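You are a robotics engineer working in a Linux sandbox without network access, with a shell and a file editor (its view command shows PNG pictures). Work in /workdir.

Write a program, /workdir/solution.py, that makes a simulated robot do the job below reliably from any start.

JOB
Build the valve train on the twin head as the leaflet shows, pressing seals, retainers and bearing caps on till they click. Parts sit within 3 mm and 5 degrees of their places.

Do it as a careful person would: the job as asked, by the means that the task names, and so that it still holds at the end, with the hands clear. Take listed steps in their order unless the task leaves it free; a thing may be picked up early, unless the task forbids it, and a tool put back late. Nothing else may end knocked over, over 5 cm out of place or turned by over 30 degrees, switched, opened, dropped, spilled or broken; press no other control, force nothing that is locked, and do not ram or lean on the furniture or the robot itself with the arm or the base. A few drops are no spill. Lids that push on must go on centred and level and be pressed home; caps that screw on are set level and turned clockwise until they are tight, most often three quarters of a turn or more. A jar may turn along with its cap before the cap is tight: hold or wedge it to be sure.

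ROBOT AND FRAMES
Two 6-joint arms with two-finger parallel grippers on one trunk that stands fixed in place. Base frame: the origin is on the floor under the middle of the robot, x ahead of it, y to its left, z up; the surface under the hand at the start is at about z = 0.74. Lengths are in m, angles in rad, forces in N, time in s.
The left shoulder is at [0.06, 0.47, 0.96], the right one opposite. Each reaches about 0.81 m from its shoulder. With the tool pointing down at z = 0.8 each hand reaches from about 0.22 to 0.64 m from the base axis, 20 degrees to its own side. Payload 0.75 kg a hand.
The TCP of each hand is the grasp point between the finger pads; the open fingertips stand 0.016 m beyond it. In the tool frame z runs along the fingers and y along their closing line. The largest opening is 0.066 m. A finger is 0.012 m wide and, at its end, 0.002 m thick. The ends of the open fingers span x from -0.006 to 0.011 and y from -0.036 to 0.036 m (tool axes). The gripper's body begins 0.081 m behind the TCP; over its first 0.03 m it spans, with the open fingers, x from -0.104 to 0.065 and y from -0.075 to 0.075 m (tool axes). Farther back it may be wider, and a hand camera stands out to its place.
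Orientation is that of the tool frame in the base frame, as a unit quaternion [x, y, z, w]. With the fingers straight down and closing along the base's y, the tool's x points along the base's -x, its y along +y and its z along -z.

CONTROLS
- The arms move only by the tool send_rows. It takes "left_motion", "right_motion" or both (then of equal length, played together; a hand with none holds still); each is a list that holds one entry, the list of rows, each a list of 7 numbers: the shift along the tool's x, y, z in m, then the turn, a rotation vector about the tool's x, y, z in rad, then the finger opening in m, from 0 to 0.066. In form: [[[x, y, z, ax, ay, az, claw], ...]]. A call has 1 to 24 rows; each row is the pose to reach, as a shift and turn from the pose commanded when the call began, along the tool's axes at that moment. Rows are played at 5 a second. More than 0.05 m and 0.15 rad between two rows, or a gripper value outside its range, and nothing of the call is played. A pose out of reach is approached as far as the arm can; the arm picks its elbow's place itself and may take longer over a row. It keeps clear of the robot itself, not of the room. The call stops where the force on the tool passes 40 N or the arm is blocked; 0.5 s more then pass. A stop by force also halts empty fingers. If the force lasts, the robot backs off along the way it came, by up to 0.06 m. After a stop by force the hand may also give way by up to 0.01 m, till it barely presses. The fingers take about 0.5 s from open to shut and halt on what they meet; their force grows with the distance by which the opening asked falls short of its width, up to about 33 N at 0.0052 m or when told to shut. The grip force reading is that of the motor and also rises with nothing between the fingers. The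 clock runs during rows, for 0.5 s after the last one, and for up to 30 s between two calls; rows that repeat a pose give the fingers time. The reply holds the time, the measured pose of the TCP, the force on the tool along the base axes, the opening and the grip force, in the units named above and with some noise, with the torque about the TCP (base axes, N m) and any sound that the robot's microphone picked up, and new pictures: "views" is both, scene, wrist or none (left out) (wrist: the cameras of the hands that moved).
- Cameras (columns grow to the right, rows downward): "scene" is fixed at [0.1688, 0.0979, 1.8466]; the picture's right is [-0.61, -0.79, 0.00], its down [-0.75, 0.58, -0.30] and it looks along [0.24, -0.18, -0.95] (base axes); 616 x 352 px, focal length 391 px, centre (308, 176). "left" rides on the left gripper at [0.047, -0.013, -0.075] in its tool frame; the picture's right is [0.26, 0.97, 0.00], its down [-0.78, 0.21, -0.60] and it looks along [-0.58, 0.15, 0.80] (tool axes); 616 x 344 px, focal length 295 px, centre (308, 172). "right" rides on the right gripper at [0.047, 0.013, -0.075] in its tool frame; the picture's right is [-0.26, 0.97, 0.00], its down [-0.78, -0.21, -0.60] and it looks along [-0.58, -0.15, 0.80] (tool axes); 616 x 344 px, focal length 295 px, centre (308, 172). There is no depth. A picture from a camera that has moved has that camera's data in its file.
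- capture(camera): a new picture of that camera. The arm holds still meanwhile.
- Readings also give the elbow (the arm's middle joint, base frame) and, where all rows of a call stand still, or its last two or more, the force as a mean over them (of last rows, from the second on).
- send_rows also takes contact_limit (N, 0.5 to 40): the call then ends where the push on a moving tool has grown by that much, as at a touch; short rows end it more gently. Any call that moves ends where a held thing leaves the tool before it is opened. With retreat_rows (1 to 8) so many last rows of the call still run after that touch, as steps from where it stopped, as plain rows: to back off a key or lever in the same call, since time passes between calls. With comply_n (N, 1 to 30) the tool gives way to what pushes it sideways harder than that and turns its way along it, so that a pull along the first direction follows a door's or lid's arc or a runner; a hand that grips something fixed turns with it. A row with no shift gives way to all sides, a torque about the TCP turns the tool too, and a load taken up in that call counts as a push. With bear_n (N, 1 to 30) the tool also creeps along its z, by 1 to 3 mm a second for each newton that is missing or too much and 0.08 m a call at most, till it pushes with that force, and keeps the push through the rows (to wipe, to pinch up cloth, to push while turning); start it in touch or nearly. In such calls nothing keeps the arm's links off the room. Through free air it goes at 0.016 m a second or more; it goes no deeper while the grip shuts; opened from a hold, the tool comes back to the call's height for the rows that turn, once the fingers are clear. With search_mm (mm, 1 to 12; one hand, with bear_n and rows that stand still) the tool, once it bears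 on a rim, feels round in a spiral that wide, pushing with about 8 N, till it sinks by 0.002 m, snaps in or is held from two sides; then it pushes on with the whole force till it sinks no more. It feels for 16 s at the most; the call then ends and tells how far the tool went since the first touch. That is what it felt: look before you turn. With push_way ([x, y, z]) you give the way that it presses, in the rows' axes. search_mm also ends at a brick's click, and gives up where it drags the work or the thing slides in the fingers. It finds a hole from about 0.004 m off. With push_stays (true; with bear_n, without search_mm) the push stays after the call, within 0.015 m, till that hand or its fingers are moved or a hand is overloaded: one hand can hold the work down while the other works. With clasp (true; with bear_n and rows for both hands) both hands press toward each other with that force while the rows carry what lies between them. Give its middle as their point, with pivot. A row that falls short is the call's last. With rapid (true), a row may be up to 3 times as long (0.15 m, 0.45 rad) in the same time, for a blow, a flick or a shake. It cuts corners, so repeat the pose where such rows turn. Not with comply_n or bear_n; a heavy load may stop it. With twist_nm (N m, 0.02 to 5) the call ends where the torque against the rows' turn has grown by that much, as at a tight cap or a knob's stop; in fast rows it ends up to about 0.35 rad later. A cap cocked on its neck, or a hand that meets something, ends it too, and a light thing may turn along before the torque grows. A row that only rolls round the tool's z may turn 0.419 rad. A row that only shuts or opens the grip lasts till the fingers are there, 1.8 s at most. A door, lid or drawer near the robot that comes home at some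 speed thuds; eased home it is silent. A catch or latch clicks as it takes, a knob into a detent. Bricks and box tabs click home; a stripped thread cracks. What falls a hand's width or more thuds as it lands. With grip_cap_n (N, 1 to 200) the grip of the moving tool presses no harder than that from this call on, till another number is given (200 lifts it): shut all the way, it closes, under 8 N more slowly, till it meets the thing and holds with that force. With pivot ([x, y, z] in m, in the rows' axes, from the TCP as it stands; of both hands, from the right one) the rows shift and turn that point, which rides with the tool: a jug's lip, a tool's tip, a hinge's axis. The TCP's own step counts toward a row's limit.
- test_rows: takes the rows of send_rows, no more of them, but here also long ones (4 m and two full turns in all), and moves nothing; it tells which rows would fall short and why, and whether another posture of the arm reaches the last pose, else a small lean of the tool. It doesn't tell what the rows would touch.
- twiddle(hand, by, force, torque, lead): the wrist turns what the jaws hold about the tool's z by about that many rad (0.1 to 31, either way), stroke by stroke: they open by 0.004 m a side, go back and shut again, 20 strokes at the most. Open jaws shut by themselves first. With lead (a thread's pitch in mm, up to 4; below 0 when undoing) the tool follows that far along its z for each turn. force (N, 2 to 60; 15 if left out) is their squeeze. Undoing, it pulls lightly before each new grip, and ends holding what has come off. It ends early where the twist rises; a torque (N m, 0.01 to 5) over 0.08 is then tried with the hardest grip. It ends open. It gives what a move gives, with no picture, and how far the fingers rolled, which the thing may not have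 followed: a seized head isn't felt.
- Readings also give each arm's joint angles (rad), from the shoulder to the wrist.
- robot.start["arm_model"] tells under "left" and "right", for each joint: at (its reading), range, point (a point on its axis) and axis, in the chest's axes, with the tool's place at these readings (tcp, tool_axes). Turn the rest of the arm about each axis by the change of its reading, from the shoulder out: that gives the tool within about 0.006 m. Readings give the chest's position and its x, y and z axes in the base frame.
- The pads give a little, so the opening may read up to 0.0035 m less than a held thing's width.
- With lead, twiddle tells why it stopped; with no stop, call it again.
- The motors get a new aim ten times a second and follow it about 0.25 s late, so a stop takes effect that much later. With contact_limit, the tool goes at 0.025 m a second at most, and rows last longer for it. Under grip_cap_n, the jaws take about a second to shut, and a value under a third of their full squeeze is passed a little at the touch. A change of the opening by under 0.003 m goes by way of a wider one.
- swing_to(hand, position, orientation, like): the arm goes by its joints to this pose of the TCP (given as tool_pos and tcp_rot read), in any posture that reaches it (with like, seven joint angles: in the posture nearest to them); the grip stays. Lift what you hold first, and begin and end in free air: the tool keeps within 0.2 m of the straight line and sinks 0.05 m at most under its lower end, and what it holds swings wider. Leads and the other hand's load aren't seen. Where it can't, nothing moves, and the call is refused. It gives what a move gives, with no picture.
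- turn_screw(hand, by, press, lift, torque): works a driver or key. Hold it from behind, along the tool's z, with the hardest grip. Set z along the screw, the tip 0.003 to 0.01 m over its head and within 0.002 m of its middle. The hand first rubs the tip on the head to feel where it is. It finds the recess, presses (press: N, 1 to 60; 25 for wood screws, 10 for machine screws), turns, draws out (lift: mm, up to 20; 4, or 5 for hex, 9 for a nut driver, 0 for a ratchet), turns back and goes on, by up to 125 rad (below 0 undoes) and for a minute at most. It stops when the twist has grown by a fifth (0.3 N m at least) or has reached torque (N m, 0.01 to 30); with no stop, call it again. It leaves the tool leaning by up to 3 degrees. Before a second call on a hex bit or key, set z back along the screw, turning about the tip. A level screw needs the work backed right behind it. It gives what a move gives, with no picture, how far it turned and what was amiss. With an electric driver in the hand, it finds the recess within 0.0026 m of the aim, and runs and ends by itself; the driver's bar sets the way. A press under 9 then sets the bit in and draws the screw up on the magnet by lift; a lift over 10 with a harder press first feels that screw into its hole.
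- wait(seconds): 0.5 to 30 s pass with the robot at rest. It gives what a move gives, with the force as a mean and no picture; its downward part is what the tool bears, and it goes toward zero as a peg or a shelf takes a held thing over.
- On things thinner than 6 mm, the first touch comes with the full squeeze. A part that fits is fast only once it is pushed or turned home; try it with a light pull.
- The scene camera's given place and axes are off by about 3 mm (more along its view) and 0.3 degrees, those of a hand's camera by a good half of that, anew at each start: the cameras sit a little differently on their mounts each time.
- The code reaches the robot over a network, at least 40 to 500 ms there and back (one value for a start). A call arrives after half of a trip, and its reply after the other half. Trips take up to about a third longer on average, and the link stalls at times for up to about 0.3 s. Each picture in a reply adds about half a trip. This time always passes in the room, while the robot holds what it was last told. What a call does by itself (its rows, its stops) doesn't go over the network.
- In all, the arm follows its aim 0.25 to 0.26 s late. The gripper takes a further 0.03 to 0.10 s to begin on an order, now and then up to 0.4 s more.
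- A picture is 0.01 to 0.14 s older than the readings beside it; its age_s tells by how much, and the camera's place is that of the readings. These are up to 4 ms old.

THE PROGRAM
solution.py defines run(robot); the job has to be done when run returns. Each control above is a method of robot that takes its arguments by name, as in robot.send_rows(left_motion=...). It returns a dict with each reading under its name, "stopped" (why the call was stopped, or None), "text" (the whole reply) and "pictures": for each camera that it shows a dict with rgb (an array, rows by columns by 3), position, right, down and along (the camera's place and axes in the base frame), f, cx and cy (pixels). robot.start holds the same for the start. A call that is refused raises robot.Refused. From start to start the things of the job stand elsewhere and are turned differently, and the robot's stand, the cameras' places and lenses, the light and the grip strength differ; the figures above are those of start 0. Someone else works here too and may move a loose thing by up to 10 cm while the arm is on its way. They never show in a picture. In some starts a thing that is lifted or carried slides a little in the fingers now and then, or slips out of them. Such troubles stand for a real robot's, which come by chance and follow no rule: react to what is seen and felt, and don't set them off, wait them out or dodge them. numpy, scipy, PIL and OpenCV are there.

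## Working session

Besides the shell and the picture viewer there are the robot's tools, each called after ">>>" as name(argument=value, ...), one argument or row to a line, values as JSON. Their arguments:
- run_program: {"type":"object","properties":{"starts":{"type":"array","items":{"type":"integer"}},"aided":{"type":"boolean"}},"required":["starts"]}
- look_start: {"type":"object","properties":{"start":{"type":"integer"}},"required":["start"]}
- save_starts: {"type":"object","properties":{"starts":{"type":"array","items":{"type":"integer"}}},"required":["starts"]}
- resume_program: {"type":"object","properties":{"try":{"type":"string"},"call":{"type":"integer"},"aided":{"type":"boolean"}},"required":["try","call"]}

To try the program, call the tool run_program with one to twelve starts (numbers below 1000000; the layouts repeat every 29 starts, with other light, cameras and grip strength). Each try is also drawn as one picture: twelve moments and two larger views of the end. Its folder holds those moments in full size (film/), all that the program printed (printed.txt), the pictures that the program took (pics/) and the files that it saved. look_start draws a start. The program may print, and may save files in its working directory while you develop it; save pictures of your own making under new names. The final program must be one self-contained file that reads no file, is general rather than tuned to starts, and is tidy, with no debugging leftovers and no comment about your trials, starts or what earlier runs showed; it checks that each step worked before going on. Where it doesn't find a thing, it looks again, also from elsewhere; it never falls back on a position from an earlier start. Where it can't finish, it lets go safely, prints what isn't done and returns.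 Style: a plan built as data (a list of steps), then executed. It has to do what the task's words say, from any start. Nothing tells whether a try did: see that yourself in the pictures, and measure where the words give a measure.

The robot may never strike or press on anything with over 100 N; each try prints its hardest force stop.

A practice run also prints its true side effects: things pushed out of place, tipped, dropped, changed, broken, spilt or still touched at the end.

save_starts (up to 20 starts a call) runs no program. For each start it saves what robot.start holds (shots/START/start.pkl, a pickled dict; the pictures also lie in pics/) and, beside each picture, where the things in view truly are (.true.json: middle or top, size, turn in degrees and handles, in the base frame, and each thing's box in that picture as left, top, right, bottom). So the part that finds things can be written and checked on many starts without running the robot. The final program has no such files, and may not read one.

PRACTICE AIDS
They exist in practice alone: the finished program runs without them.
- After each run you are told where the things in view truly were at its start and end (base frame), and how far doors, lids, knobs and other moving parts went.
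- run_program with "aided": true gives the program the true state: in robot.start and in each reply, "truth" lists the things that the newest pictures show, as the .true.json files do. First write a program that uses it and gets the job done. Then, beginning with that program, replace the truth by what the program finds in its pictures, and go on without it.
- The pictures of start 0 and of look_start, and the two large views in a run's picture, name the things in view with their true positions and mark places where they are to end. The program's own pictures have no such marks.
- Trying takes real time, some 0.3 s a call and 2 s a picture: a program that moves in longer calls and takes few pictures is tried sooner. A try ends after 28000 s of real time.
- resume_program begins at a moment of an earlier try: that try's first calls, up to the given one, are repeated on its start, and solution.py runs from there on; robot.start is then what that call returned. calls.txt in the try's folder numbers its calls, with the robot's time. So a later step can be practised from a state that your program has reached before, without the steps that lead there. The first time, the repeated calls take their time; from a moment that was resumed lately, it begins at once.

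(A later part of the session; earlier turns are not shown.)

```bash
cd /workdir && cat src/g_world.py src/c_things.py
```

```text
# ---------------------------------------------------------------- what is known of the table

def stand_shape():
    """The robot's own stand."""
    shape = Shape()
    shape.box(-200, 176, -700, 700, 0, 100)
    return shape


def top_at(x, y, bodies):
    """The height of the table, or of the highest block of the level bodies on it, at these places."""
    height = np.full(np.shape(x), TABLE)
    for shape, pose in bodies:
        c, s = pose.r[:2, 0]
        u, v = c * (x - pose.p[0]) + s * (y - pose.p[1]), c * (y - pose.p[1]) - s * (x - pose.p[0])
        for low, high in shape.boxes:
            inside = (u > low[0]) & (u < high[0]) & (v > low[1]) & (v < high[1])
            height = np.where(inside, np.maximum(height, pose.p[2] + high[2]), height)
    return height


class World:
    def __init__(self):
        self.head = None
        self.fixtures = []
        self.keep_out = [(stand_shape(), level(0, 0, TABLE))]
        self.parts = []
        self.seated = []
        self.dropped = set()
        self.phantoms = []
        self.failed_grips = []

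    def loose(self, kind):
        return [part for part in self.parts if part.kind is kind]

    def free_seats(self, kind):
        return [seat for seat in kind.seats if (kind, seat) not in self.seated]

    def seat_under(self, part):
        """The free seat in or just over which a part has lodged, if it has."""
        for seat in self.free_seats(part.kind) if part.kind in self.dropped else ():
            off = part.like(self.head @ seat).step_from(self.head @ seat)
            if norm(off[:2]) < 6 * MM and -4 * MM < off[2] < 25 * MM and norm(off[3:]) < 20 * DEG:
                return seat
        return None

    def book_seated(self, part, seat):
        self.parts.remove(part)
        self.seated.append((part.kind, seat))

    def assembly(self):
        """The head and what has been seated on it, in the head's frame."""
        return [(HEAD, Pose())] + [(kind.shape, seat) for kind, seat in self.seated]

    def fixed(self):
        return self.fixtures + [(shape, self.head @ seat) for shape, seat in self.assembly() if self.head]

    def bodies(self, without=None):
        return self.fixed() + [(part.kind.shape, part.pose) for part in self.parts if part is not without]

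    def obstacles(self, without=None):
        return self.keep_out + self.bodies(without)

    def floor(self, x, y):
        """The height on which something would come to lie at these places."""
        return top_at(x, y, self.fixed())

    def free_spots(self, part, away_from=None):
        """Spots spread over the mat where the part has room, the middle ones first, each with the headings that fit."""
        kind, bodies = part.kind, self.obstacles(without=part)
        grid = np.array([(x, y) for x in np.arange(0.25, 0.6, 0.015) for y in np.arange(-0.45, 0.46, 0.015)])
        along = np.linspace(-1, 1, 9) * max(kind.size[0] - kind.size[1], 0) / 2
        radius = max(kind.size[1], kind.size[2] * kind.round) / 2
        room = []
        for heading in HEADINGS[:8] if along.any() else HEADINGS[:1]:
            spine = grid[:, None] + along[:, None] * (math.cos(heading), math.sin(heading))
            points = np.concatenate([spine, np.full(spine.shape[:2] + (1,), TABLE + 3 * MM)], 2)
            room.append(np.minimum(clearance(points, radius, bodies), spine[..., 0].min(1) - radius - 0.21))
        room = np.resize(room, (len(HEADINGS), len(grid))).T
        worth = np.minimum(room.max(1), 0.03) - 0.02 * abs(grid[:, 1])
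        shunned = 0.14 + kind.size[0] / 2 if away_from else 0.04 * (part.lean < UPRIGHT)
        worth[(room.max(1) < 12 * MM) | (np.linalg.norm(grid - (away_from or part).middle[:2], axis=1) < shunned)] = -1
        spots = []
        while len(spots) < 24 and worth.max() > -1:
            i = worth.argmax()
            spots.append((*grid[i], HEADINGS[room[i] >= 12 * MM]))
            worth[np.linalg.norm(grid - grid[i], axis=1) < 0.09] = -1
        return spots


# ---------------------------------------------------------------- the things of the job (sizes in mm)

TABLE = 0.74
STEMS = (-63, -21, 21, 63)
STEM_TIP = 106.5
DOWEL_TOP = 90.7
HOUSING_FOOT = 81.5
HOUSING_TOP = HOUSING_FOOT + 21
TOWER_TOP = 42.2
AXLE = HOUSING_FOOT + TOWER_TOP


def head_shape():
    """Its x points to the sprocket's end, and z up from the table."""
    shape = Shape(2.5)
    shape.box(-134.7, 134.7, -59.6, 59.6, 0.2, 12, "tb")
    shape.box(-112.9, 112.9, -41.9, 41.9, 12, 58.2, "tu")
    shape.box(-110, 110, -39.25, 39.25, 12, 62, "t")
    shape.rectangle(59.7, 110.2, -56.8, -47.1, 12)
    for end in (1, -1):
        shape.box(end * 86.4, end * 109.4, -25.3, 25.3, 62, 81.4, "tu")
        shape.rod((end * 98, 0, 81.4), (end * 98, 0, DOWEL_TOP - 2), 3.7, "sa")
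        shape.ring((end * 98, 0, DOWEL_TOP), 2.5)
        for side in (1, -1):
            shape.ring((end * 126, side * 51, 12.2), 5.5)
    shape.spacing = 1.5
    for x in STEMS:
        shape.rod((x, 0, 73.5), (x, 0, STEM_TIP), 2.65, "sb")
        shape.rod((x, 0, 63.3), (x, 0, 73.5), 4.5, "sab")
        shape.rod((x, 0, 62), (x, 0, 63.3), 9, "b")
    return shape


def seal_shape():
    shape = Shape(0.8)
    shape.rod((0, 0, 0.2), (0, 0, 9), 7, "sa")
    shape.rod((0, 0, 9.5), (0, 0, 13), 6.4, "sab")
    shape.ring((0, 0, 13), 3)
    shape.ring((0, 0, 0), 5.7)
    return shape


def spring_shape():
    shape = Shape(1.5)
    shape.rod((0, 0, 0.7), (0, 0, 35.3), 11.5, "sab")
    return shape


def wire_shape():
    """A spring, coil by coil."""
    shape, turns = Shape(9), np.linspace(0, 6, 73)
    heights = np.interp(turns, (0, 0.63, 5.37, 6), (1.45, 1.6, 34.4, 34.55))
    points = np.c_[10.6 * np.cos(2 * math.pi * turns), 10.6 * np.sin(2 * math.pi * turns), heights]
        shape.rod(a, b, 1.22)
    return shape


def retainer_shape():
    shape = Shape(1.0)
    shape.rod((0, 0, 3.5), (0, 0, 11), 12, "sab")
    shape.rod((0, 0, 0), (0, 0, 3.5), 8, "")
    shape.ring((0, 0, 11), 5.2)
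    return shape


def tappet_shape():
    shape = Shape(1.2)
    shape.rod((0, 0, 0.6), (0, 0, 23), 15, "sa")
    shape.rod((0, 0, 23), (0, 0, 24), 14.3, "b")
    return shape


def housing_shape():
    shape = Shape(2.0)
    shape.box(-110.5, 110.5, -25.4, 25.4, 0, 21, "tbu")
    for x in STEMS:
        shape.bore(x, 15.75, 0, 21)
    for end in (1, -1):
        shape.box(end * 88.5, end * 107.5, -25.4, 25.4, 21, 32)
        for side in (1, -1):
            shape.box(end * 88.5, end * 107.5, side * 10.1, side * 25.4, 21, TOWER_TOP, "t")
            shape.rod((end * 98.2, side * 18, TOWER_TOP), (end * 98.2, side * 18, 48.5), 2.5, "sb")
            for x in (88.5, 107.5):
                shape.line((end * x, side * 25.4, 21), (end * x, side * 25.4, TOWER_TOP))
    return shape


def camshaft_shape():
    """Its x runs along the shaft to the sprocket, from midway between the journals."""
    shape = Shape(1.5)

    def piece(x0, x1, radius, edges):
        shape.rod((x0, 0, 0), (x1, 0, 0), radius, edges)

    breaks = [-83.8] + [x + side * 6 for x in STEMS for side in (-1, 1)] + [83.8]
    for x0, x1 in zip(breaks[::2], breaks[1::2]):
        piece(x0, x1, 7.6, "sab")
    for x in STEMS:
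        piece(x - 6, x + 6, 12, "")
    for end in (1, -1):
        piece(end * 84, end * 86, 12.2, "a")
        piece(end * 86, end * 108.2, 9.8, "sb")
    piece(108.2, 115, 7.6, "s")
    piece(115, 120.5, 20, "sab")
    return shape


def cap_shape():
    """Its x runs along the camshaft."""
    shape = Shape(1.2)
    shape.box(-8.55, 8.55, -24.65, 24.65, 16.7, 18, "t")
    shape.box(-9.9, 9.9, -25, 25, 0, 16.7)
    for side in (1, -1):
        shape.ring((0, side * 18, 18), 3.5)
        shape.ring((side * 9.9, 0, -1), 10.1, (EY, EZ), (20, 160))
        shape.line((-9.9, side * 25, 0.3), (9.9, side * 25, 0.3))
        for end in (1, -1):
            shape.line((end * 9.9, side * 10, 0.3), (end * 9.9, side * 25, 0.3))
            shape.line((end * 9.9, side * 25, 0), (end * 9.9, side * 25, 16.7))
    return shape


def rest_shape():
    shape = Shape()
    shape.box(-110, 110, -22, 22, 0, 6, "t")
    for end in (1, -1):
        shape.box(end * 91, end * 105, -19, 19, 6, 19)
        for side in (1, -1):
            shape.box(end * 91, end * 105, side * 11, side * 19, 6, 31)
    return shape


def board_shape():
    shape = Shape(3.0)
    shape.box(-125, 125, -135, 135, 0, 6, "t")
    return shape


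def leaflet_shape():
    """Its sheet leans back along x, from the front edge of its base."""
    shape = Shape(4.0)
    shape.box(-97, 97, -210, 210, 0, 1, "t")
    for z in range(0, 265, 15):
        shape.box(0.73 * z - 97, 97, -210, 210, z, z + 15)
    return shape


def seal_skin():
    """Where a seal is green, and where it is not."""
    green, other = Shape(), Shape()
    green.rod((0, 0, 9.2), (0, 0, 13), 6.4)
    green.rod((0, 0, 3), (0, 0, 9.2), 5.7)
    other.rod((0, 0, 0), (0, 0, 9.1), 7)
    green.bore(0, 2.8, 9, 13)
    other.bore(0, 5.7, 0, 3)
    return green, other


def camshaft_skin():
    """Where the camshaft is black, and where it is not."""
    dark, other = Shape(), Shape()
    dark.rod((-110, 0, 0), (115, 0, 0), 7.6)
    dark.rod((115, 0, 0), (120.5, 0, 0), 20)
    for x0, x1, radius in [(x - 6, x + 6, 12) for x in STEMS] + [(-108, -84, 10), (84, 108, 10)]:
        other.rod((x0, 0, 0), (x1, 0, 0), radius)
    return dark, other


class Looks:
    """How a thing shows: its shape, its colour and where it has it, and the height (mm) of its clearest outline."""

    def __init__(self, shape, colour, edges, rim, skin=None, symmetry=0):
        self.shape, self.colour, self.edges, self.rim = shape, colour, edges, rim * MM
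        self.skin = skin or (shape, Shape())
        self.round = not symmetry
        self.spins = np.arange(symmetry or 24) * 2 * math.pi / (symmetry or 24)
        low, high = shape.bounds
        self.middle, self.size = (low + high) / 2, high - low
        self.large = self.size.max() > 0.1


class Kind(Looks):
    """A kind of part: how it looks, where the fingertips take it, and its seats on the head.

    On the way down to a seat its foot passes three heights: below entry it may touch something, below gate the fit
    is close, below home it is past every ledge. The fingertips must stay above the height floor.
    From close by it is fitted with the shape and paint of detail, starting from each of some poses that look alike.
    """

    def __init__(self, name, looks, widths, tips, seats, entry, gate, home, floor, click=False, detail=None, alike=()):
        super().__init__(*looks)
        self.name, self.widths, self.click, self.alike = name, widths, click, alike
        self.detail = Looks(*detail) if detail else self
        self.tips = np.array(tips) * MM
        self.seats = [Pose(np.array(seat) * MM) for seat in seats]
        self.entry, self.gate, self.home, self.floor = (np.array([entry, gate, home, floor]) - seats[0][2]) * MM

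    def width(self, azimuth):
        """How wide it is for fingers that lean toward this azimuth of its own frame."""
        return MM * (self.widths if self.round else self.widths[round(azimuth / DEG) % 360])


def on_stems(z):
    return [(x, 0, z) for x in STEMS]


HEAD = head_shape()
BOARD = Looks(board_shape(), white, plain, 6, None, 2)
REST = Looks(rest_shape(), grey, plain, 6, None, 2)
LEAFLET = Looks(leaflet_shape(), grey, plain, 1, None, 2)
SEAL = Kind("stem seal", (seal_shape(), rubber, rubber_edges, 12, seal_skin()), 14, (0, 0, 2.5), on_stems(65),
            entry=STEM_TIP, gate=STEM_TIP, home=71, floor=63.5, click=True)
SPRING = Kind("valve spring", (spring_shape(), coil, coil_edges, 18), 23.6, (0, 0, 21), on_stems(62),
              entry=STEM_TIP, gate=78, home=70, floor=63.5,
              detail=(wire_shape(), coil, wire_edges, 18), alike=[level(0, 0, 0, i * math.pi / 3) for i in range(6)])
RETAINER = Kind("spring retainer", (retainer_shape(), black, lightened, 11), 24, (0, 0, 4.3), on_stems(95),
                entry=STEM_TIP, gate=STEM_TIP, home=102, floor=97.5, click=True)
HOUSING = Kind("cam housing", (housing_shape(), grey, plain, 21, None, 2), {0: 52, 180: 52}, (0, 0, 5), [(0, 0, HOUSING_FOOT)],
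               entry=STEM_TIP, gate=DOWEL_TOP, home=HOUSING_FOOT + 4, floor=63.5)
TAPPET = Kind("tappet", (tappet_shape(), metal, plain, 24), 30, (0, 0, 14.5), on_stems(86),
              entry=STEM_TIP, gate=HOUSING_TOP, home=97, floor=HOUSING_TOP + 1)
CAMSHAFT = Kind("camshaft", (camshaft_shape(), black, lightened, 0, camshaft_skin(), 1), {0: 16, 180: 16}, (5, 0, -4.5),
                [(0, 0, AXLE)], entry=AXLE + 14, gate=AXLE + 12, home=AXLE + 4, floor=111,
                alike=[level(x * MM, 0, 0) for x in (0, -5, 5, -10, 10, -15, 15)])
CAP = Kind("bearing cap", (cap_shape(), metal, plain, 18, None, 2), {0: 52, 90: 20, 180: 52, 270: 20}, (0, 0, 5),
           [(end * 98.2, 0, AXLE) for end in (1, -1)],
           entry=AXLE + 8, gate=AXLE + 6.3, home=AXLE + 4.5, floor=AXLE, click=True)


class Part:
    """A loose part, where it was last seen."""

    def __init__(self, kind, pose, score=1.0):
        self.kind, self.pose, self.score = kind, pose, score

    @property
    def middle(self):
        return self.pose(self.kind.middle)

    @property
    def lean(self):
        return angle_between(self.pose.r[:, 2], EZ)

    def like(self, other):
        """Of the poses that the part's symmetry makes the same, the one nearest to the other."""
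        kind, pose = self.kind, self.pose
        if kind is SPRING and pose.r[:, 2] @ other.r[:, 2] < 0:
            pose = pose @ END_FOR_END
        if kind.round:
            return Pose(pose.p, turn_between(other.r[:, 2], pose.r[:, 2]) @ other.r)
        return max((pose @ level(0, 0, 0, spin) for spin in kind.spins), key=lambda p: p.r[:, 0] @ other.r[:, 0])


END_FOR_END = Pose(2 * SPRING.middle, about_y(math.pi))
```

```bash
cd /workdir && cat src/d_arm.py; cat dev/nt.sh; grep -n "slipped" runs/016_start9/notes.txt | head
```

```text
# ---------------------------------------------------------------- the arms

UPPER_ARM, ELBOW_OFFSET, FOREARM, WRIST = 0.3058, 0.1956, 0.3002, 0.1997
SHOULDERS = {"left": np.array([0.06, 0.47, 0.96]), "right": np.array([0.06, -0.47, 0.96])}
DOWN = np.diag([-1.0, 1, -1])
LOWEST = np.array([-2.9, -0.75, 0.55, -2.3, 0.22, -2.95])
HIGHEST = np.array([2.9, 1.205, 3.0, 2.3, 2.12, 2.95])
# The least turn of each joint that is worth taking up its friction for.
TAKE_UP = np.array([1, 2.5, 2.5, 2, 2, 2]) * 1e-3
# How far off each of the three shifts and three turns may stay in a careful step.
SLACK = np.r_[np.array([0.25, 0.25, 0.8]) * MM, np.array([1, 1, 2]) * DEG]
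# How far off the readings may be: joint zeros, bending under weight, the shoulder's place, the camera's aim.
ERROR_SPREAD = np.r_[np.array([1.5, 0.6, 0.8, 3, 2.5, 2.5, 0.5, 0.5, 0.5]) * DEG, [1.0 * MM] * 3, [0.15 * DEG] * 3]


def forward(hand, q):
    """The tool's pose for the angles of waist, shoulder, elbow, forearm roll, wrist and tool roll."""
    waist = about_z(q[0])
    forearm = waist @ about_y(q[1] + q[2])
    tool = forearm @ about_z(q[3]) @ about_y(q[4]) @ about_z(q[5])
    elbow = SHOULDERS[hand] + UPPER_ARM * (waist @ about_y(q[1] + ELBOW_OFFSET))[:, 2]
    return Pose(elbow + FOREARM * forearm[:, 2] + WRIST * tool[:, 2], tool)


def inverse(hand, pose):
    x, y, z = pose.p - WRIST * pose.r[:, 2] - SHOULDERS[hand]
    waist, out = math.atan2(y, x), math.hypot(x, y)
    bend = math.acos(max(-1, min(1, (out ** 2 + z ** 2 - UPPER_ARM ** 2 - FOREARM ** 2) / (2 * UPPER_ARM * FOREARM))))
    upper = math.atan2(out, z) - math.atan2(FOREARM * math.sin(bend), UPPER_ARM + FOREARM * math.cos(bend))
    m = (about_z(waist) @ about_y(upper + bend)).T @ pose.r
    return np.array([waist, upper - ELBOW_OFFSET, bend + ELBOW_OFFSET, math.atan2(m[1, 2], m[0, 2]),
                     math.acos(max(-1, min(1, m[2, 2]))), math.atan2(m[2, 1], -m[2, 0])])


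def joint_errors(q, errors):
    upper, fore = math.sin(q[1] + ELBOW_OFFSET), math.sin(q[1] + q[2])
    loads = np.array([0, (upper + fore) / 2 - 0.8, fore - 0.9, 0, math.sin(q[1] + q[2] + q[4] * math.cos(q[3])), 0])
    return errors[:6] + loads * errors[[6, 6, 7, 7, 8, 8]]


def true_pose(hand, q, errors):
    pose = forward(hand, q + joint_errors(q, errors))
    return Pose(pose.p + errors[9:12], pose.r @ turn(errors[12:]))


def dead_band(q):
    """How far below and above a joint's angle its aim may lie without moving it, by weight and friction."""
    out = UPPER_ARM * math.sin(q[1] + ELBOW_OFFSET) + FOREARM * math.sin(q[1] + q[2])
    middle = np.array([0, 7.5 - 60 * out, -7, 0, -2, 0]) * 1e-3
    half = np.array([2.4, 31 * max(out, 0.1), 5, 3, 4, 3]) * 1e-3
    return np.array([middle - half, middle + half])


def jacobian(hand, q, point):
    """The shift of a point of the tool, and the tool's turn, for a turn of each joint."""
    here = forward(hand, q) @ Pose(point)
    return np.array([(forward(hand, q + step) @ Pose(point)).step_from(here) for step in np.eye(6) * 1e-4]).T / 1e-4


def leaning(azimuth, tilt):
    """The tool's turn when it points down and its tips lean out toward the azimuth."""
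    return about_z(azimuth) @ about_y(-tilt) @ DOWN


class Arm:
    """One arm: what it reads, what it was last told, and how its readings err."""

    def __init__(self, robot, hand):
        self.robot, self.hand = robot, hand
        self.errors = np.zeros(len(ERROR_SPREAD))
        self.mount = find_mount(robot.start, hand)
        self.mat = MAT_COLOUR
        self.claw = OPEN
        self.clicked = False
        self.read(robot.start)
        self.aim, self.adrift = self.q, True

    def read(self, reply):
        self.reply = reply
        self.q = inverse(self.hand, tool_pose(reply, self.hand))
        self.gap, self.force = reply[self.hand + "_finger_gap"], np.array(reply[self.hand + "_wrist_force"])
        for sound in re.findall("snap|click|pop", " ".join(re.findall("heard:.*", reply["text"]))):
            self.clicked = sound != "pop"

    @property
    def pose(self):
        return self.pose_at(self.q)

    def pose_at(self, q):
        return true_pose(self.hand, q, self.errors)

    def joints_for(self, pose):
        q = inverse(self.hand, Pose(pose.p - self.errors[9:12], pose.r @ turn(-self.errors[12:])))
        return q - joint_errors(q - self.errors[:6], self.errors)

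    def miss(self, goal, point):
        """How far a point of the tool is from where the goal has it."""
        return goal(point) - self.pose(point)

    def anchor(self):
        """In free air: gives the arm an aim that is known exactly, after the robot chose one of its own."""
        if self.adrift:
            aim = self.q + dead_band(self.q).mean(0)
            pose = forward(self.hand, aim)
            with suppress(self.robot.Refused):
                self.played(aim, self.robot.swing_to(
                    hand=self.hand, position=pose.p.tolist(), orientation=Rotation.from_matrix(pose.r).as_quat().tolist(),
                    like=list(self.reply[self.hand + "_joint angles"])))
                self.adrift = bool(self.reply["stopped"])

    def aims_for(self, path, careful=False):
        """The aims that lead the joints along the path. careful: takes up the friction slowly, as it is now."""
        aims, last, play = [], self.q, self.aim - self.q
        for q in path:
            low, high = dead_band(q)
            if careful:
                low, high = np.minimum(low, play), np.maximum(high, play)
            play = np.clip(play + (high - low) * (q - last) / TAKE_UP * (0.4 if careful else 1), low, high)
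            aims.append(q + play)
            last = q
        return aims

    def paced(self, aims):
        """The aims, with more of them between those that lie too far apart for one row."""
        done, ahead = [self.aim], list(aims)
        while ahead:
            step = forward(self.hand, ahead[0]).step_from(forward(self.hand, done[-1]))
            if norm(step[:3]) > 0.049 or norm(step[3:]) > 0.147:
                ahead.insert(0, (done[-1] + ahead[0]) / 2)
            else:
                done.append(ahead.pop(0))
        return done[1:] or done

    def rows_for(self, aims):
        back = forward(self.hand, self.aim).inv
        steps = [back @ forward(self.hand, aim) for aim in aims]
        return [[[*step.p.tolist(), *turn_of(step.r).tolist(), float(self.claw)] for step in steps]]

    def played(self, aim, reply, own_way=False):
        """Books a call's outcome. Where the robot chose its own way, its aim is guessed from the readings."""
        self.read(reply)
        if reply["stopped"]:
            self.aim, self.adrift = self.q, True
        elif own_way or "out of reach" in reply["text"]:
            self.aim, self.adrift = self.q + dead_band(self.q)[1], True
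        else:
            self.aim = aim

    def play(self, aims, rest=0, look=False, **options):
        """Plays aims, then rests so many rows. Returns why it stopped, if it did."""
        return play_together({self: aims}, rest, look, **options)

    def run(self, path, rest=0, look=False, **options):
        return self.play(self.aims_for(path), rest, look, **options)

    def look(self, anew=False):
        """The hand camera's picture: that of the last reply, if it has one."""
        if anew or self.hand not in (self.reply.get("pictures") or {}):
            self.play([], look=True)
        view = View(self.reply["pictures"][self.hand])
        view.arm, view.q, view.pose = self, self.q, self.pose @ self.mount
        cover_fingers(view, self.mount, self.gap)
        view.balance(self.mat)
        self.mat = view.mat
        return view

    def grip(self, claw, **options):
        self.claw = min(max(claw, 0), OPEN)
        return self.play([], rest=1, **options)

    def straight(self, goal, step=0.025):
        """Joint angles along the straight way to the goal."""
        start = self.pose
        way = goal.step_from(start)
        count = math.ceil(max(norm(way[:3]) / step, norm(way[3:]) / 0.1, 0.1))
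        return [self.joints_for(start.nudged(way * (i + 1) / count)) for i in range(count)]

    def sweep(self, start, end):
        """Joint angles evenly from start to end, as few as the rows allow."""
        places = [forward(self.hand, start + (end - start) * i / 6) for i in range(7)]
        steps = [b.step_from(a) for a, b in zip(places, places[1:])]
        count = math.ceil(6 * max(max(norm(s[:3]) / 0.042, norm(s[3:]) / 0.13, 0.01) for s in steps))
        return [start + (end - start) * (i + 1) / count for i in range(count)]

    def steer(self, goal, point, slack=SLACK):
        """One careful step of a point of the tool toward the goal. The shoulder, which has much friction, only sinks."""
        miss = (goal @ Pose(point)).step_from(self.pose @ Pose(point)) * (0.8, 0.8, 1, 0.8, 0.8, 0.8)
        levers = jacobian(self.hand, self.q, point) / slack[:, None]
        for shoulder in (0.01, 1e-5):
            ease = np.diag(1 / np.array([0.01, shoulder, 0.01, 0.006, 0.012, 0.015]))
            step = np.linalg.lstsq(np.vstack([levers, ease]), np.r_[miss / slack, np.zeros(6)], rcond=None)[0]
            if step[1] > 0:
                break
        return self.play(self.aims_for([self.q + step], careful=True), rest=2)

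    def settle(self, goal, point):
        """Steers a point of the tool down to the goal. Returns how far it stays above."""
        for _ in range(4):
            miss = self.miss(goal, point)
            if norm(miss[:2]) > 1.3 * MM or miss[2] < -1 * MM:
                self.steer(goal, point)
        return -self.miss(goal, point)[2]

    def push(self, point, depth):
        """Aims so much deeper that a point of the tool presses harder straight down."""
        lever = -jacobian(self.hand, self.q, point)[2]
        return self.play([self.aim + lever * depth / (lever @ lever)])

    def ease(self):
        """Takes back what the arm presses with, without moving it."""
        return self.play([self.q + dead_band(self.q).mean(0)])


def play_together(aims, rest=0, look=False, **options):
    """Plays each arm's aims in the same calls. Returns why they stopped, if they did."""
    ahead = {arm: arm.paced(way) for arm, way in aims.items()}
    ahead = {arm: way + way[-1:] * rest for arm, way in ahead.items()}
    robot = next(iter(aims)).robot
    while any(ahead.values()):
        ahead = {arm: arm.paced(way) for arm, way in ahead.items()}
        count = min(max(map(len, ahead.values())), 24)
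        chunks = {arm: (way + way[-1:] * count)[:count] for arm, way in ahead.items()}
        ahead = {arm: way[count:] for arm, way in ahead.items()}
        rows = {arm.hand + "_motion": arm.rows_for(chunk) for arm, chunk in chunks.items()}
        try:
            reply = robot.send_rows(**rows, **options, **({"views": "wrist"} if look and not any(ahead.values()) else {}))
        except robot.Refused as refusal:
            raise Mishap(f"a move was refused ({refusal})") from refusal
        for arm, chunk in chunks.items():
            arm.played(chunk[-1], reply, "bear_n" in options)
        if reply["stopped"] or "robot's body" in reply["text"]:
            return reply["stopped"] or "the robot is in the way"
    return None
#!/bin/sh
# run from to [pattern]
awk -v a=$2 -v b=$3 '{n=substr($1,2)+0} n>=a && n<=b' /workdir/runs/$(echo $1 | sed 's/_/_start/')/notes.txt | grep -E "${4:-.}" | sed -E 's/ +/ /g; s/\[ /[/g; s/ [0-9]+s\]/]/' | cut -c1-${5:-170}
576:[549 890s] ASTRAY it has slipped out of the fingers
```

```bash
cd /workdir && cat dev/t_seek.py dev/t_ph2.py dev/mk_view.py dev/x3.py
```

```text
exec(open('/workdir/dev/t_ph.py').read().split("def features")[0])
def show(run,k,groups,reach=.155,drop=True):
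    R=Run(run)
    for ns in groups:
        V=[R.view(n) for n in ns]; W=world_at(R,ns[0]); W.dropped={k} if drop else set()
        if k is CAP: W.seated=[(a,s) for a in SOUGHT for s in a.seats if not(a is CAP and s.p[0]<0)]
        c=V[0].at_height(V[0].centre,TABLE+.02); print(ns,c[:2],[brief(p) for p in find(k,V,W,3,c[:2]+np.outer((-1,1),(1,1))*reach)])
if 'seek' in sys.argv[0]:
  show('016_start9',CAP,[(518,),(540,),(551,),(551,552),(553,),(554,),(556,),(571,),(572,),(574,),(576,),(579,),(582,),(582,584),(582,584,586),(589,),(589,591),(593,),(606,)])
  show('016_start21',SEAL,[(116,),(117,),(118,),(119,),(120,),(123,),(124,),(128,)],.03,False)
  show('016_start17',SEAL,[(91,),(105,)],.03,False)
import pickle,numpy as np
np.set_printoptions(precision=2,suppress=True,linewidth=200)
D=pickle.load(open('/workdir/v/ph.pkl','rb'))
print('score share n vis like geo low3 hmin dist')
for name in ('seal','valve spring','retainer','tappet','cap'):
    for lab,sel,ps in (('real',lambda d:d[3]<.012 and d[8][2]<.78,(0,10,50)),('head',lambda d:d[3]>.02 and d[4],(50,90,100)),('mat ',lambda d:d[3]>.02 and not d[4],(50,90,100))):
        A=np.array([[d[5]]+d[7] for d in D if d[2]==name and sel(d)])
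        if len(A): print(f'{name[-6:]:6} {lab} {len(A):3}',' | '.join(' '.join(f'{x:.2f}'.lstrip('0') if i!=2 else f'{x:.0f}' for x in np.percentile(A[:,i],ps)) for i in range(A.shape[1]-1)))
exec(open('/workdir/dev/geo.py').read())
def shape_of(n): v=globals()[n]; return getattr(v,'shape',v)
class Run:
    def __init__(s,run):
        s.name=run; s.L=replay(run); s.M=pickle.load(open(f'/workdir/runs/{run}/marks.pkl','rb')); s.head=Pose(*s.M['head'])
        R=type('R',(),dict(start=s.L[0][2])); s.arms={h:Arm(R,h) for h in HANDS}
        for a,e in zip(s.arms.values(),s.M['errors']): a.errors=e
    def view(s,n,hand=None):
        r=s.L[n][2]; hand=hand or list(r['pictures'])[0]; a=s.arms[hand]; a.read(r); v=a.look(); v.reply=r; v.n=n; v.tool=a.pose
        for m in s.M['marks']:
            if m[0]==n: v.mat=m[4]
        return v
    def marks(s,n): return [([(shape_of(a),Pose(p,r)) for a,p,r in m[5]],[(shape_of(a),Pose(p,r)) for a,p,r in m[6]]) for m in s.M['marks'] if m[0]==n]
    def picture(s,n,sc=1,crop=None):
        v=s.view(n); im=cv2.resize((255*(v.rgb[...,::-1]/255)**.8).astype(np.uint8),None,fx=sc,fy=sc,interpolation=cv2.INTER_CUBIC); c=None
        for B,K in s.marks(n):
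            im=draw(v,B,K,sc,None,(0,0,255) if len(B)==1 and B[0][0] is not HEAD else (0,255,0),im)
            if len(B)==1 and B[0][0] is not HEAD: c=v.project(B[0][1](np.mean(B[0][0].bounds,0)))
        if crop:
            c=np.clip(c if c is not None else (308,172),(crop[0]/2,crop[1]/2),(616-crop[0]/2,344-crop[1]/2)); x,y=((c-np.array(crop)/2)*sc).astype(int); im=im[y:y+int(crop[1]*sc),x:x+int(crop[0]*sc)]
        im=np.ascontiguousarray(im[::-1,::-1]); cv2.putText(im,f'{s.name[9:]}:{n}',(3,13),0,.45,(0,255,255),1); return im
if __name__=='__main__' and 'mk_view' in sys.argv[0]:
    # out cols scale crop run:call,call ...
    cols,sc=int(sys.argv[1]),float(sys.argv[2]); crop=tuple(map(int,sys.argv[3].split('x'))) if 'x' in sys.argv[3] else None; ims=[]
    for a in sys.argv[4:]:
        run,calls=a.split(':'); R=Run(run.replace('_','_start')); ims+=[R.picture(int(n),sc,crop) for n in calls.split(',')]
    tile(ims,cols,'/workdir/v/a.png',rot=False)

import pickle,sys,time
SPY=None
U6=np.array([MM]*3+[DEG]*3)
def brief(p): return '%.2f(%.0f,%.0f,%.0f|%.0f)'%(p.score,*(p.middle-(0,0,TABLE))/MM,p.lean/DEG)
def fmt(a):
    with np.printoptions(precision=1,suppress=True,linewidth=200): return ' '.join(str(round(float(x),2) if isinstance(x,(float,np.floating)) else x).replace('\n','') for x in a)
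def note(*a):
    if SPY: print(f'[{SPY.n} {SPY.t:.0f}s]',fmt(a),file=SPY.f,flush=True)
def shape_name(s): return next(n for n,v in globals().items() if n.isupper() and (v is s or getattr(v,'shape',None) is s))
def mark(view,what,pose,blockers=()):
    if SPY:
        B=[(what.shape,pose)] if isinstance(what,Looks) else [(s,pose@p) for s,p in what]
        pk=lambda B:[(shape_name(s),p.p,p.r) for s,p in B]
        SPY.marks.append((SPY.n,view.arm.hand,view.pose.p,view.pose.r,view.mat,pk(B),pk(blockers)))
class Spy:
    """dev only: logs every call"""
    def __init__(s,robot):
        s.r=robot; s.start=robot.start; s.Refused=robot.Refused; s.n=0; s.marks=[]; s.lf=open('log.pks','wb'); s.keep('start',{},robot.start); s.f=open('notes.txt','w')
    def keep(s,name,kw,r):
        q={k:v for k,v in r.items() if k!='pictures'}; q['pictures']={c:{k:v for k,v in p.items() if k!='rgb'} for c,p in (r.get('pictures') or {}).items()}
        pickle.dump((name,kw,q),s.lf); s.lf.flush(); s.t=r.get('time',0)
    def __getattr__(s,name):
        def call(**kw):
            try: r=getattr(s.r,name)(**kw)
            except s.Refused as e: note('  REFUSED',name,str(e)[:300]); raise
            s.n+=1; s.keep(name,kw,r)
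            x=[l for l in r['text'].split('\n') if not l.startswith(('left_','right_','chest','time','taken','stops so')) and 'joints allow' not in l and l.strip()]
            if x or r.get('stopped'): note('  !',r.get('stopped'),' / '.join(x)[:300])
            return r
        return call
def spied(run):
    def wrapped(robot):
        global SPY
        SPY=Spy(robot); init=Workplace.__init__
        def keep(s,r): init(s,r); SPY.place=s
        Workplace.__init__=keep
        try: run(SPY)
        finally:
            note('cpu',time.process_time()); w=SPY.place.world
            pickle.dump(dict(marks=SPY.marks,errors=[a.errors for a in SPY.place.arms],head=w.head and (w.head.p,w.head.r),fixtures=[(shape_name(s),p.p,p.r) for s,p in w.fixtures]),open('marks.pkl','wb'))
    return wrapped
```

```bash
cd /workdir && dev/nt.sh 016_9 535 600 '==|spot|ASTRAY|MISHAP|!|stock|travel|mouth|shut' 200 | head -50; cat dev/t_ph.py | head -30
```

```text
[536] ! None heard: snap
[539] == bearing cap right cost 2.71 tilt 26.0 0.39(727,-328,10|1) to [-98.2 0. 123.7]
[539] travel right 0.95 17 3.0
[540] spot 0.39(727,-328,10|1) -> 0.50(727,-329,9|1)
[541] mouth 0.75 174.38 0.51 [2. -0.2 -1.2 -0.6 -0.8 -0.9]
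[544] shut 51.3 [-0.5 -0.3 1.8]
[545] travel right 0.95 16 3.0
[546] ! stopped in row 7 (right hand): the held thing left the tool; the commanded pose is now the measured one heard: thud / stopped in row 7 (right hand): the held thing left the tool; the commanded
[549] ASTRAY it has slipped out of the fingers
[550] travel right 0.0 6 38.0
[551] spot 0.50(676,-261,9|0) -> 0.48(525,-217,23|99)
[551] travel right 0.0 10 7.22
[552] spot 0.50(676,-261,9|0) -> 0.51(525,-209,23|99)
[552] == bearing cap right cost 23.31 tilt 87.02 0.51(525,-209,23|99) to [25.9 -18.6 75. ]
[552] travel right 0.0 4 3.8
[553] spot 0.51(525,-209,23|99) -> 0.59(502,-222,21|0)
[553] == bearing cap right cost 6.47 tilt -25.0 0.59(502,-222,21|0) to [26.5 0. 74. ]
[553] travel right 1.05 22 -2.72
[554] spot 0.59(502,-222,21|0) -> 0.51(518,-212,21|180)
[554] travel right 1.05 35 -2.89
[556] spot 0.51(518,-212,21|180) -> 0.66(500,-159,72|91)
[556] travel right 0.0 14 6.58
[569] stock cam housing
[569] stock camshaft
[569] stock valve spring
[569] stock stem seal
[569] stock spring retainer
[569] stock bearing cap 0.53(422,-192,21|90)
[569] stock tappet
[569] == bearing cap right cost 6.67 tilt 48.13 0.53(422,-192,21|90) to [59.5 -18. 74. ]
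[569] travel right 0.91 30 8.74
[571] spot 0.53(422,-192,21|90) -> 0.50(421,-189,20|69)
[571] == bearing cap right cost 5.58 tilt 33.95 0.50(421,-189,20|69) to [59.5 -18. 74. ]
[571] travel right 0.0 1 8.7
[572] spot 0.50(421,-189,20|69) -> 0.50(432,-225,21|2)
[572] == bearing cap right cost 6.63 tilt 32.0 0.50(432,-225,21|2) to [-98.2 0. 123.7]
[572] travel right 1.05 28 -5.38
[574] spot 0.50(432,-225,21|2) -> 0.47(421,-204,20|179)
[574] == bearing cap right cost 26.04 tilt 140.0 0.47(421,-204,20|179) to [58. -36.9 75.1]
[574] travel right 1.05 28 -5.46
[576] spot 0.47(421,-204,20|179) -> 0.54(431,-225,21|178)
[576] == bearing cap right cost 24.32 tilt 140.0 0.54(431,-225,21|178) to [58. -36.9 75.1]
[576] travel right 1.05 49 -8.88
[579] spot 0.54(431,-225,21|178) -> 0.63(423,-183,21|0)
[579] == bearing cap right cost 7.35 tilt 20.0 0.63(423,-183,21|0) to [35.5 0. 74. ]
[579] travel right 1.05 26 -6.31
[581] spot 0.63(423,-183,21|0) -> 0.29(417,-200,22|1)
[581] ASTRAY it is not where it was seen
[581] travel right 0.0 11 3.64
[582] spot 0.63(423,-183,21|0) -> 0.53(432,-223,21|180)
exec(open('/workdir/dev/mk_view.py').read())
from multiprocessing import Pool
def world_at(R,n):
    W=World(); W.head=R.head; W.fixtures=[(shape_of(a),Pose(p,r)) for a,p,r in R.M['fixtures']]
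    H=[m for m in R.M['marks'] if m[5][0][0]=='HEAD' and m[0]<=n+6]
    for a,p,r in (H[-1][5][1:]+H[-1][6][1:]) if H else []:
        k=globals()[a]; seat=min(k.seats,key=lambda s:norm((W.head@s).p-p))
        if (k,seat) not in W.seated: W.seated.append((k,seat))
    return W
def features(k,v,pose,W):
    bl=[b for b in W.bodies() if b[0].distance(b[1].inv(pose(k.middle)[None]))[0]<.08]
    p,u,nr=visible_edges(v,[(k.shape,pose)],bl); allp=len(visible_edges(v,[(k.shape,pose)])[0])
    if len(p)<6: return None
    o,s=find_edges(v,u,nr,2,k.edges,v.scale(pose.p)); hits=(np.minimum(2*s,1)*np.exp(-.5*(o/.8)**2)).max(1)
    d=u-v.project(pose(k.middle)); sec=(np.arctan2(d[:,1],d[:,0])/np.pi*4).astype(int)%8 if 0 else np.floor(np.arctan2(d[:,1],d[:,0])/np.pi*4).astype(int)%8
    S=np.array([(hits[sec==i].sum()+.3)/((sec==i).sum()+1) for i in range(8)])
    hd=np.rint(np.arctan2(nr[:,1],nr[:,0])*4/np.pi).astype(int)%4
    Hh=np.array([(hits[hd==i].sum()+.3)/((hd==i).sum()+1) for i in range(4)])
    return [hits.mean(),len(p),len(p)/allp,likeness(k,v,pose)[0],np.exp(np.log(S).mean()),np.sort(S)[:3].mean(),Hh.min(),norm(v.pose.p-pose.p)]
NAMES={'seal':SEAL,'valve spring':SPRING,'retainer':RETAINER,'tappet':TAPPET,'cap':CAP}
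def one(run):
    R=Run(run); out=[]; seen=set(); lastn=-99
    for m in R.M['marks']:
        n=m[0]
        if n in seen: continue
        try: v=R.view(n,m[1])
        except Exception: continue
        if v.reply[m[1]+'_finger_gap']<.064: continue
        seen.add(n); W=world_at(R,n); c=v.at_height(v.centre,TABLE+.02); near=HEAD.distance(W.head.inv(c[None]))[0]<.06
        for name,k in NAMES.items():
```

```bash
cd /workdir && cat src/e_space.py
```

```text
# ---------------------------------------------------------------- room for the hand, and ways to grip

PAD = np.array([3.5 * MM, 0, TIP - 4 * MM])


def finger_points():
    """Points on a finger's skin, y counted outward from its half of the opening."""
    points = []
    for back in (0, 3, 6, 10, 14, 19, 25, 32, 40, 50, 62, 74):
        far, near = -1.4 - 0.36 * back, 8.35 + 0.2 * back + min(max(back - 45, 0) * 0.6, 9)
        inner, outer = 0.1 * back, min(2 + 0.44 * back, 30)
        points += [(x, y, 16.3 - back) for x in np.linspace(far, near, 3 + back // 20) for y in (inner, outer)]
    return np.array(points)


FINGER = finger_points()
# The gripper's rail, its edges, the mount behind it and the wrist as balls: x, y, z and radius in the tool frame.
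BODY = MM * np.array([(0, y, -96, 15) for y in range(-60, 61, 20)]
                     + [(x, y, -86, 5) for x in (-13, 13) for y in range(-70, 71, 14)]
                     + [(x, y, -100, 5) for x in (-13, 17) for y in (-70, 70)]
                     + [(-45, 0, -118, 20), (-86, 0, -116, 25), (0, 0, -135, 36), (0, 0, -185, 40)]
                     + [(x, y, -103 + 0.45 * (x + 82), 6) for x in (-97, -68) for y in (-15, 15)])
CAMERA = {"left": MM * np.array([(53, -14, -84, 12), (33, -12, -87, 6)]),
          "right": MM * np.array([(53, 14, -84, 12), (33, 12, -87, 6)])}
NO_WAY = math.inf
UPRIGHT = 55 * DEG
HEADINGS = np.arange(16) * math.pi / 8


def both_fingers(gap):
    return np.vstack([on_finger(FINGER, side, gap) for side in (1, -1)]) * MM


def clearance(points, radii, bodies):
    """The least room between the bodies and each set of balls (sets, balls, 3)."""
    flat = points.reshape(-1, 3)
    room = np.full(len(flat), 0.06)
    radii = np.broadcast_to(radii, points.shape[:2]).ravel()
    for shape, pose in bodies:
        local, (low, high) = pose.inv(flat), shape.bounds
        near = np.maximum(low - local, local - high).max(1) < radii + 0.03
        if near.any():
            room[near] = np.minimum(room[near], shape.distance(local[near]) - radii[near])
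    return room.reshape(points.shape[:2]).min(1)


def body_room(arm, tools, bodies):
    body = np.vstack([BODY, CAMERA[arm.hand]])
    balls = np.array([tool(body[:, :3]) for tool in tools])
    return np.minimum(clearance(balls, body[:, 3], bodies), (balls[..., 2] - body[:, 3]).min(1) - TABLE - 3 * MM)


def finger_room(tools, gap, bodies):
    fingers = both_fingers(gap)
    points = np.array([tool(fingers) for tool in tools])
    return np.minimum(clearance(points, 0, bodies), 3 * (points[..., 2].min(1) - TABLE) + 10 * MM)


def crowding(room, least, ample):
    """A cost that is nothing with ample room and endless with less than the least."""
    return np.where(room < least, NO_WAY, 3 * np.clip((ample - room) / (ample - least), 0, 1) ** 2)


def strain(arm, tool):
    """How awkward a pose is for the arm."""
    q = arm.joints_for(tool)
    if (q < LOWEST).any() or (q > HIGHEST).any():
        return NO_WAY
    excess = np.array([(0.85 - q[2]) / 0.3, (0.6 - q[4]) / 0.3, (q[2] - 2.4) / 0.3, (q[4] - 1.85) / 0.25,
                       (abs(q[3]) - 1) / 0.8, (abs(q[5]) - 2.2) / 0.6])
    return (np.maximum(excess, 0) ** 2).sum() + 0.3 * abs(q[3]) + 0.15 * abs(q[5])


def reach_costs(arm, tools, gap, bodies, rise=0.05, cramped=False):
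    """What it costs to have the tool at each pose, and to come down to it from so far above."""
    margin = -1 * MM if cramped else 1 * MM
    costs = np.array([strain(arm, tool) for tool in tools])
    usable = [i for i in np.flatnonzero(costs < NO_WAY) if strain(arm, tools[i].shifted(rise * EZ)) < NO_WAY]
    result = np.full(len(tools), NO_WAY)
    if usable:
        chosen = [tools[i] for i in usable]
        result[usable] = (costs[usable] + crowding(finger_room(chosen, gap, bodies), margin, 7 * MM)
                          + crowding(body_room(arm, chosen, bodies), 2 * margin + 3 * MM, 20 * MM))
    return result


def lowest_tip(tool):
    """The lower of the fingertips' two corners, in the tool's frame."""
    return min(np.array([FAR_TIP, NEAR_TIP]) * MM, key=lambda corner: tool(corner)[2])


def over_table(tool, gap, floor=TABLE):
    """The tool's pose, raised as far as its fingertips need to clear the floor."""
    lowest = tool(lowest_tip(tool))[2] - abs(tool.r[2, 1]) * (gap / 2 + 2 * MM)
    return tool.shifted(max(floor + 1 * MM - lowest, 0) * EZ)


class Grip:
    """How a part is held: the fingers lean by tilt toward an azimuth of the part's frame.

    In a cramped place they open less, and may come at a slant to the side; the part lines up as they close.
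    """

    def __init__(self, kind, azimuth, tilt, slant=0.0, cramped=False):
        self.azimuth, self.tilt, self.cramped = azimuth, wrap(tilt), cramped
        self.width = kind.width(azimuth)
        self.opening = min(self.width + (9 if cramped else 14) * MM, OPEN)
        self.parting = min(self.width + 6 * MM, OPEN)
        tool = Pose(r=leaning(azimuth, tilt)) @ Pose(-PAD)
        upright = abs(self.tilt) < UPRIGHT
        self.tool = tool.shifted(kind.tips - tool(lowest_tip(tool))[2] * EZ if upright else kind.middle)
        slanted = self.tool.nudged(np.r_[0, 0, 0, about_z(azimuth) @ EX * slant], self.tool(PAD))
        self.approach = slanted.shifted(-abs(slant) * self.width / 4 * EZ * upright)

    def grasp(self, pose):
        """The tool's pose for taking a part that has this pose."""
        return over_table(pose @ self.approach, self.opening)


class Move:
    """One carry of a part by one arm, to a seat or (seat None) to a spot on the table."""

    def __init__(self, cost=NO_WAY, arm=None, part=None, grip=None, source=None, target=None, seat=None):
        self.cost, self.arm, self.part, self.grip = cost, arm, part, grip
        self.source, self.target, self.seat = source, target, seat


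def by_cost(moves):
    return min(moves, key=lambda move: move.cost, default=Move())


def resting(kind, x, y, heading, lean=0.0, floor=TABLE):
    """The pose of a part with its middle over (x, y) that just touches the floor."""
    r = about_z(heading) @ about_y(lean)
    half = kind.size / 2
    return Pose(np.array([x, y, floor + abs(r[2, 2]) * half[2] + abs(r[2, 0]) * half[0]]) - r @ kind.middle, r)


class Planner:
    """Chooses arms, grips and stops on the table for the world as it stands."""

    TILTS = np.array([-37, -25, -12, 4, 13, 20, 26, 32, 40, 48]) * DEG
    DETOUR = 7.0

    def __init__(self, arms, world):
        self.arms, self.world = arms, world
        self.known = {}

    def cheapest(self, arm, poses, grip, gap, bodies):
        """Of the poses of a part so gripped, the easiest for the arm. Shuns what has failed before."""
        if norm((poses[0].p - SHOULDERS[arm.hand])[:2]) > 0.80:
            return NO_WAY, None
        tools = [grip.grasp(pose) for pose in poses]
        costs = reach_costs(arm, tools, gap, bodies, cramped=grip.cramped)
        for failed in self.world.failed_grips:
            if norm(failed(PAD) - tools[0](PAD)) < 0.02:
                costs += [4 * math.exp(-(norm(tool.step_from(failed)[3:]) / (25 * DEG)) ** 2) for tool in tools]
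        return costs.min(), poses[costs.argmin()]

    def grips(self, part, cramped):
        """The grips that suit the way a part lies, each with the poses of the part that it may start from."""
        kind = part.kind
        spins = np.arange(72) * 5 * DEG if cramped and kind.round else kind.spins
        spun = [part.pose @ level(0, 0, 0, spin) for spin in spins]
        sides = (0,) if kind.round else [a * DEG for a in kind.widths if a < 180 or len(kind.spins) == 1]
        if part.lean < UPRIGHT:
            ways = [(side, tilt, spun) for side in sides for tilt in self.TILTS[not cramped:]]
        elif part.lean > 150 * DEG:
            ways = [(side, math.pi + tilt * DEG, spun) for side in sides for tilt in (-40, -32, 35, 45)]
        else:
            ways = []
            for pose, side in itertools.product([part.pose] + [part.pose @ END_FOR_END] * (kind is SPRING), (1, -1)):
                axis = pose.r[:, 2]
                lean = side * angle_between(axis, EZ)
                source = Pose(pose.p, about_z(math.atan2(side * axis[1], side * axis[0])) @ about_y(lean))
                ways += [(0, lean + tilt * DEG, [source]) for tilt in (-42, -35, -27, -12, 4, 18, 32, 40, 47)]
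        slants = np.array([-20, -14, -7, 0, 7, 14, 20]) * DEG if cramped and not kind.large else [0]
        return [(Grip(kind, side, tilt, slant, cramped), poses) for side, tilt, poses in ways for slant in slants]

    def pickups(self, part, original=None, cramped=False):
        bodies = self.world.obstacles(without=original or part)
        moves, aloft = [], Pose((0, 0, 2))
        for arm, (grip, poses) in itertools.product(self.arms, self.grips(part, cramped)):
            if body_room(arm, [aloft @ grip.tool], [(part.kind.shape, aloft)])[0] > 5 * MM:
                cost, source = self.cheapest(arm, poses, grip, grip.opening, bodies)
                if cost < NO_WAY:
                    moves.append(Move(cost + 4 * abs(grip.grasp(source).r[2, 1]), arm, part, grip, source))
        return moves

    def seating(self, pickup, seat):
        arm, grip, kind = pickup.arm, pickup.grip, pickup.part.kind
        if not 0 <= grip.tilt < UPRIGHT or grip.azimuth % math.pi:
            return Move()
        key = (arm, seat, grip.azimuth, grip.tilt)
            poses = [self.world.head @ seat @ level(0, 0, 0, spin) for spin in kind.spins]
            short = max(kind.floor + 2 * MM - kind.tips[2], 0) * EZ
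            cost, pose = self.cheapest(arm, [pose.shifted(short) for pose in poses], grip, grip.parting,
                                       self.world.obstacles(without=pickup.part))
            self.known[key] = cost, pose and pose.shifted(-short)
        cost, target = self.known[key]
        cost += pickup.cost + (grip.tilt / (22 * DEG)) ** 4
        return Move(cost, arm, pickup.part, grip, pickup.source, target, seat)

    def onward(self, part, original, seats):
        """What it would still cost to seat a part from where it is to be put down."""
        pickups = self.pickups(part, original)
        if part.lean < UPRIGHT:
            return by_cost(self.seating(pickup, seat) for pickup in pickups for seat in seats).cost
        return 20 + min((p.cost for p in pickups if abs(p.grip.tilt) < UPRIGHT), default=NO_WAY)

    @staticmethod
    def setdown(grip):
        """The lean at which a part so held can be let go, and the lean at which it then comes to rest."""
        rest = 0 if abs(grip.tilt) < 66 * DEG else math.copysign(math.pi / 2, grip.tilt)
        return grip.tilt - np.clip(grip.tilt - rest, -42 * DEG, 48 * DEG), rest

    def staging(self, part, seats, away_from=None):
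        """The best carry to a free spot on the table from which the part is nearer to being seated."""
        kind, best = part.kind, Move()
        bodies = self.world.obstacles(without=part)
        pickups = self.pickups(part) or self.pickups(part, cramped=True)
        pickups = sorted(pickups, key=lambda move: move.cost + 2 * min(abs(move.grip.tilt), 1.4) ** 2)[:5]
        spots, onward = self.world.free_spots(part, away_from), {}
        for (rank, (x, y, headings)), pickup in itertools.product(enumerate(spots), pickups):
            if rank >= 9 and best.cost < self.DETOUR + 2:
                break
            lean, rest = self.setdown(pickup.grip)
            poses = [resting(kind, x, y, heading, lean) for heading in headings]
            tools = [over_table(pose @ pickup.grip.tool, 0) for pose in poses]
            costs = pickup.cost + reach_costs(pickup.arm, tools, pickup.grip.opening, bodies)
            costs += 20 * abs(lean - rest) + abs(pickup.grip.tilt - lean)
            for i in np.argsort(costs)[:1 if kind.round and not rest else 6]:
                if costs[i] + (20 if rest else 0) < best.cost:
                    key = (x, y, rest, headings[i] if rest or not kind.round else 0)
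                    if key not in onward:
                        onward[key] = self.onward(Part(kind, resting(kind, x, y, key[3], rest)), part, seats) if seats else 0
                    if costs[i] + onward[key] < best.cost:
                        best = Move(costs[i] + onward[key], pickup.arm, part, pickup.grip, pickup.source, poses[i])
        return best

    def clearing(self, part, seats):
        """A carry that takes the nearest neighbour out of a part's way, if it is its neighbours that hinder."""
        def gap(other):
            return other.kind.shape.distance(other.pose.inv(part.middle[None]))[0]

        neighbours = sorted((other for other in self.world.parts if other is not part and gap(other) < 0.1), key=gap)
        cleared = copy.copy(self.world)
        cleared.parts = [other for other in cleared.parts if other not in neighbours]
        if neighbours and Planner(self.arms, cleared).easiest([part], seats).cost < NO_WAY:
            for other in neighbours:
                move = self.staging(other, [], away_from=part)
                if move.cost < NO_WAY:
                    return move
        return Move()

    def rescue(self, kind):
        """A carry that fetches a part from where it would be walled in once the seats of this kind are filled."""
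        world, later = self.world, copy.copy(self.world)
        later.parts = []
        later.seated = world.seated + [(kind, seat) for seat in world.free_seats(kind)]
        for part in world.parts:
            if HEAD.distance(world.head.inv(part.middle[None]))[0] < 0.1 and not Planner(self.arms, later).pickups(part):
                seats = world.free_seats(part.kind)
                move = self.easiest([part], seats) if part.kind is kind else self.staging(part, seats)
                if move.cost < NO_WAY:
                    return move
        return Move()

    def easiest(self, parts, seats):
        """Shares the parts out over the seats, and returns the easiest carry that this calls for."""
        table = [[by_cost(self.seating(pickup, seat) for pickup in pickups) for seat in seats]
                 for pickups in map(self.pickups, parts)]
        costs = np.array([[min(move.cost, self.DETOUR) - 3 * part.score for move in row] for part, row in zip(parts, table)])
        for i, j in sorted(zip(*linear_sum_assignment(costs)), key=lambda pair: costs[pair]):
            move = table[i][j]
            if move.cost >= self.DETOUR:
                staged = self.staging(parts[i], [seats[j]])
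                move = staged if staged.cost + 3 < move.cost else move
            if move.cost < NO_WAY:
                return move
        return Move()

    def next_move(self, kind):
        parts, seats = self.world.loose(kind), self.world.free_seats(kind)
        for way in (lambda: self.rescue(kind), lambda: self.easiest(parts, seats),
                    lambda: by_cost(self.clearing(part, seats) for part in parts)):
            move = way()
            if move.cost < NO_WAY:
                return move
        return None
```

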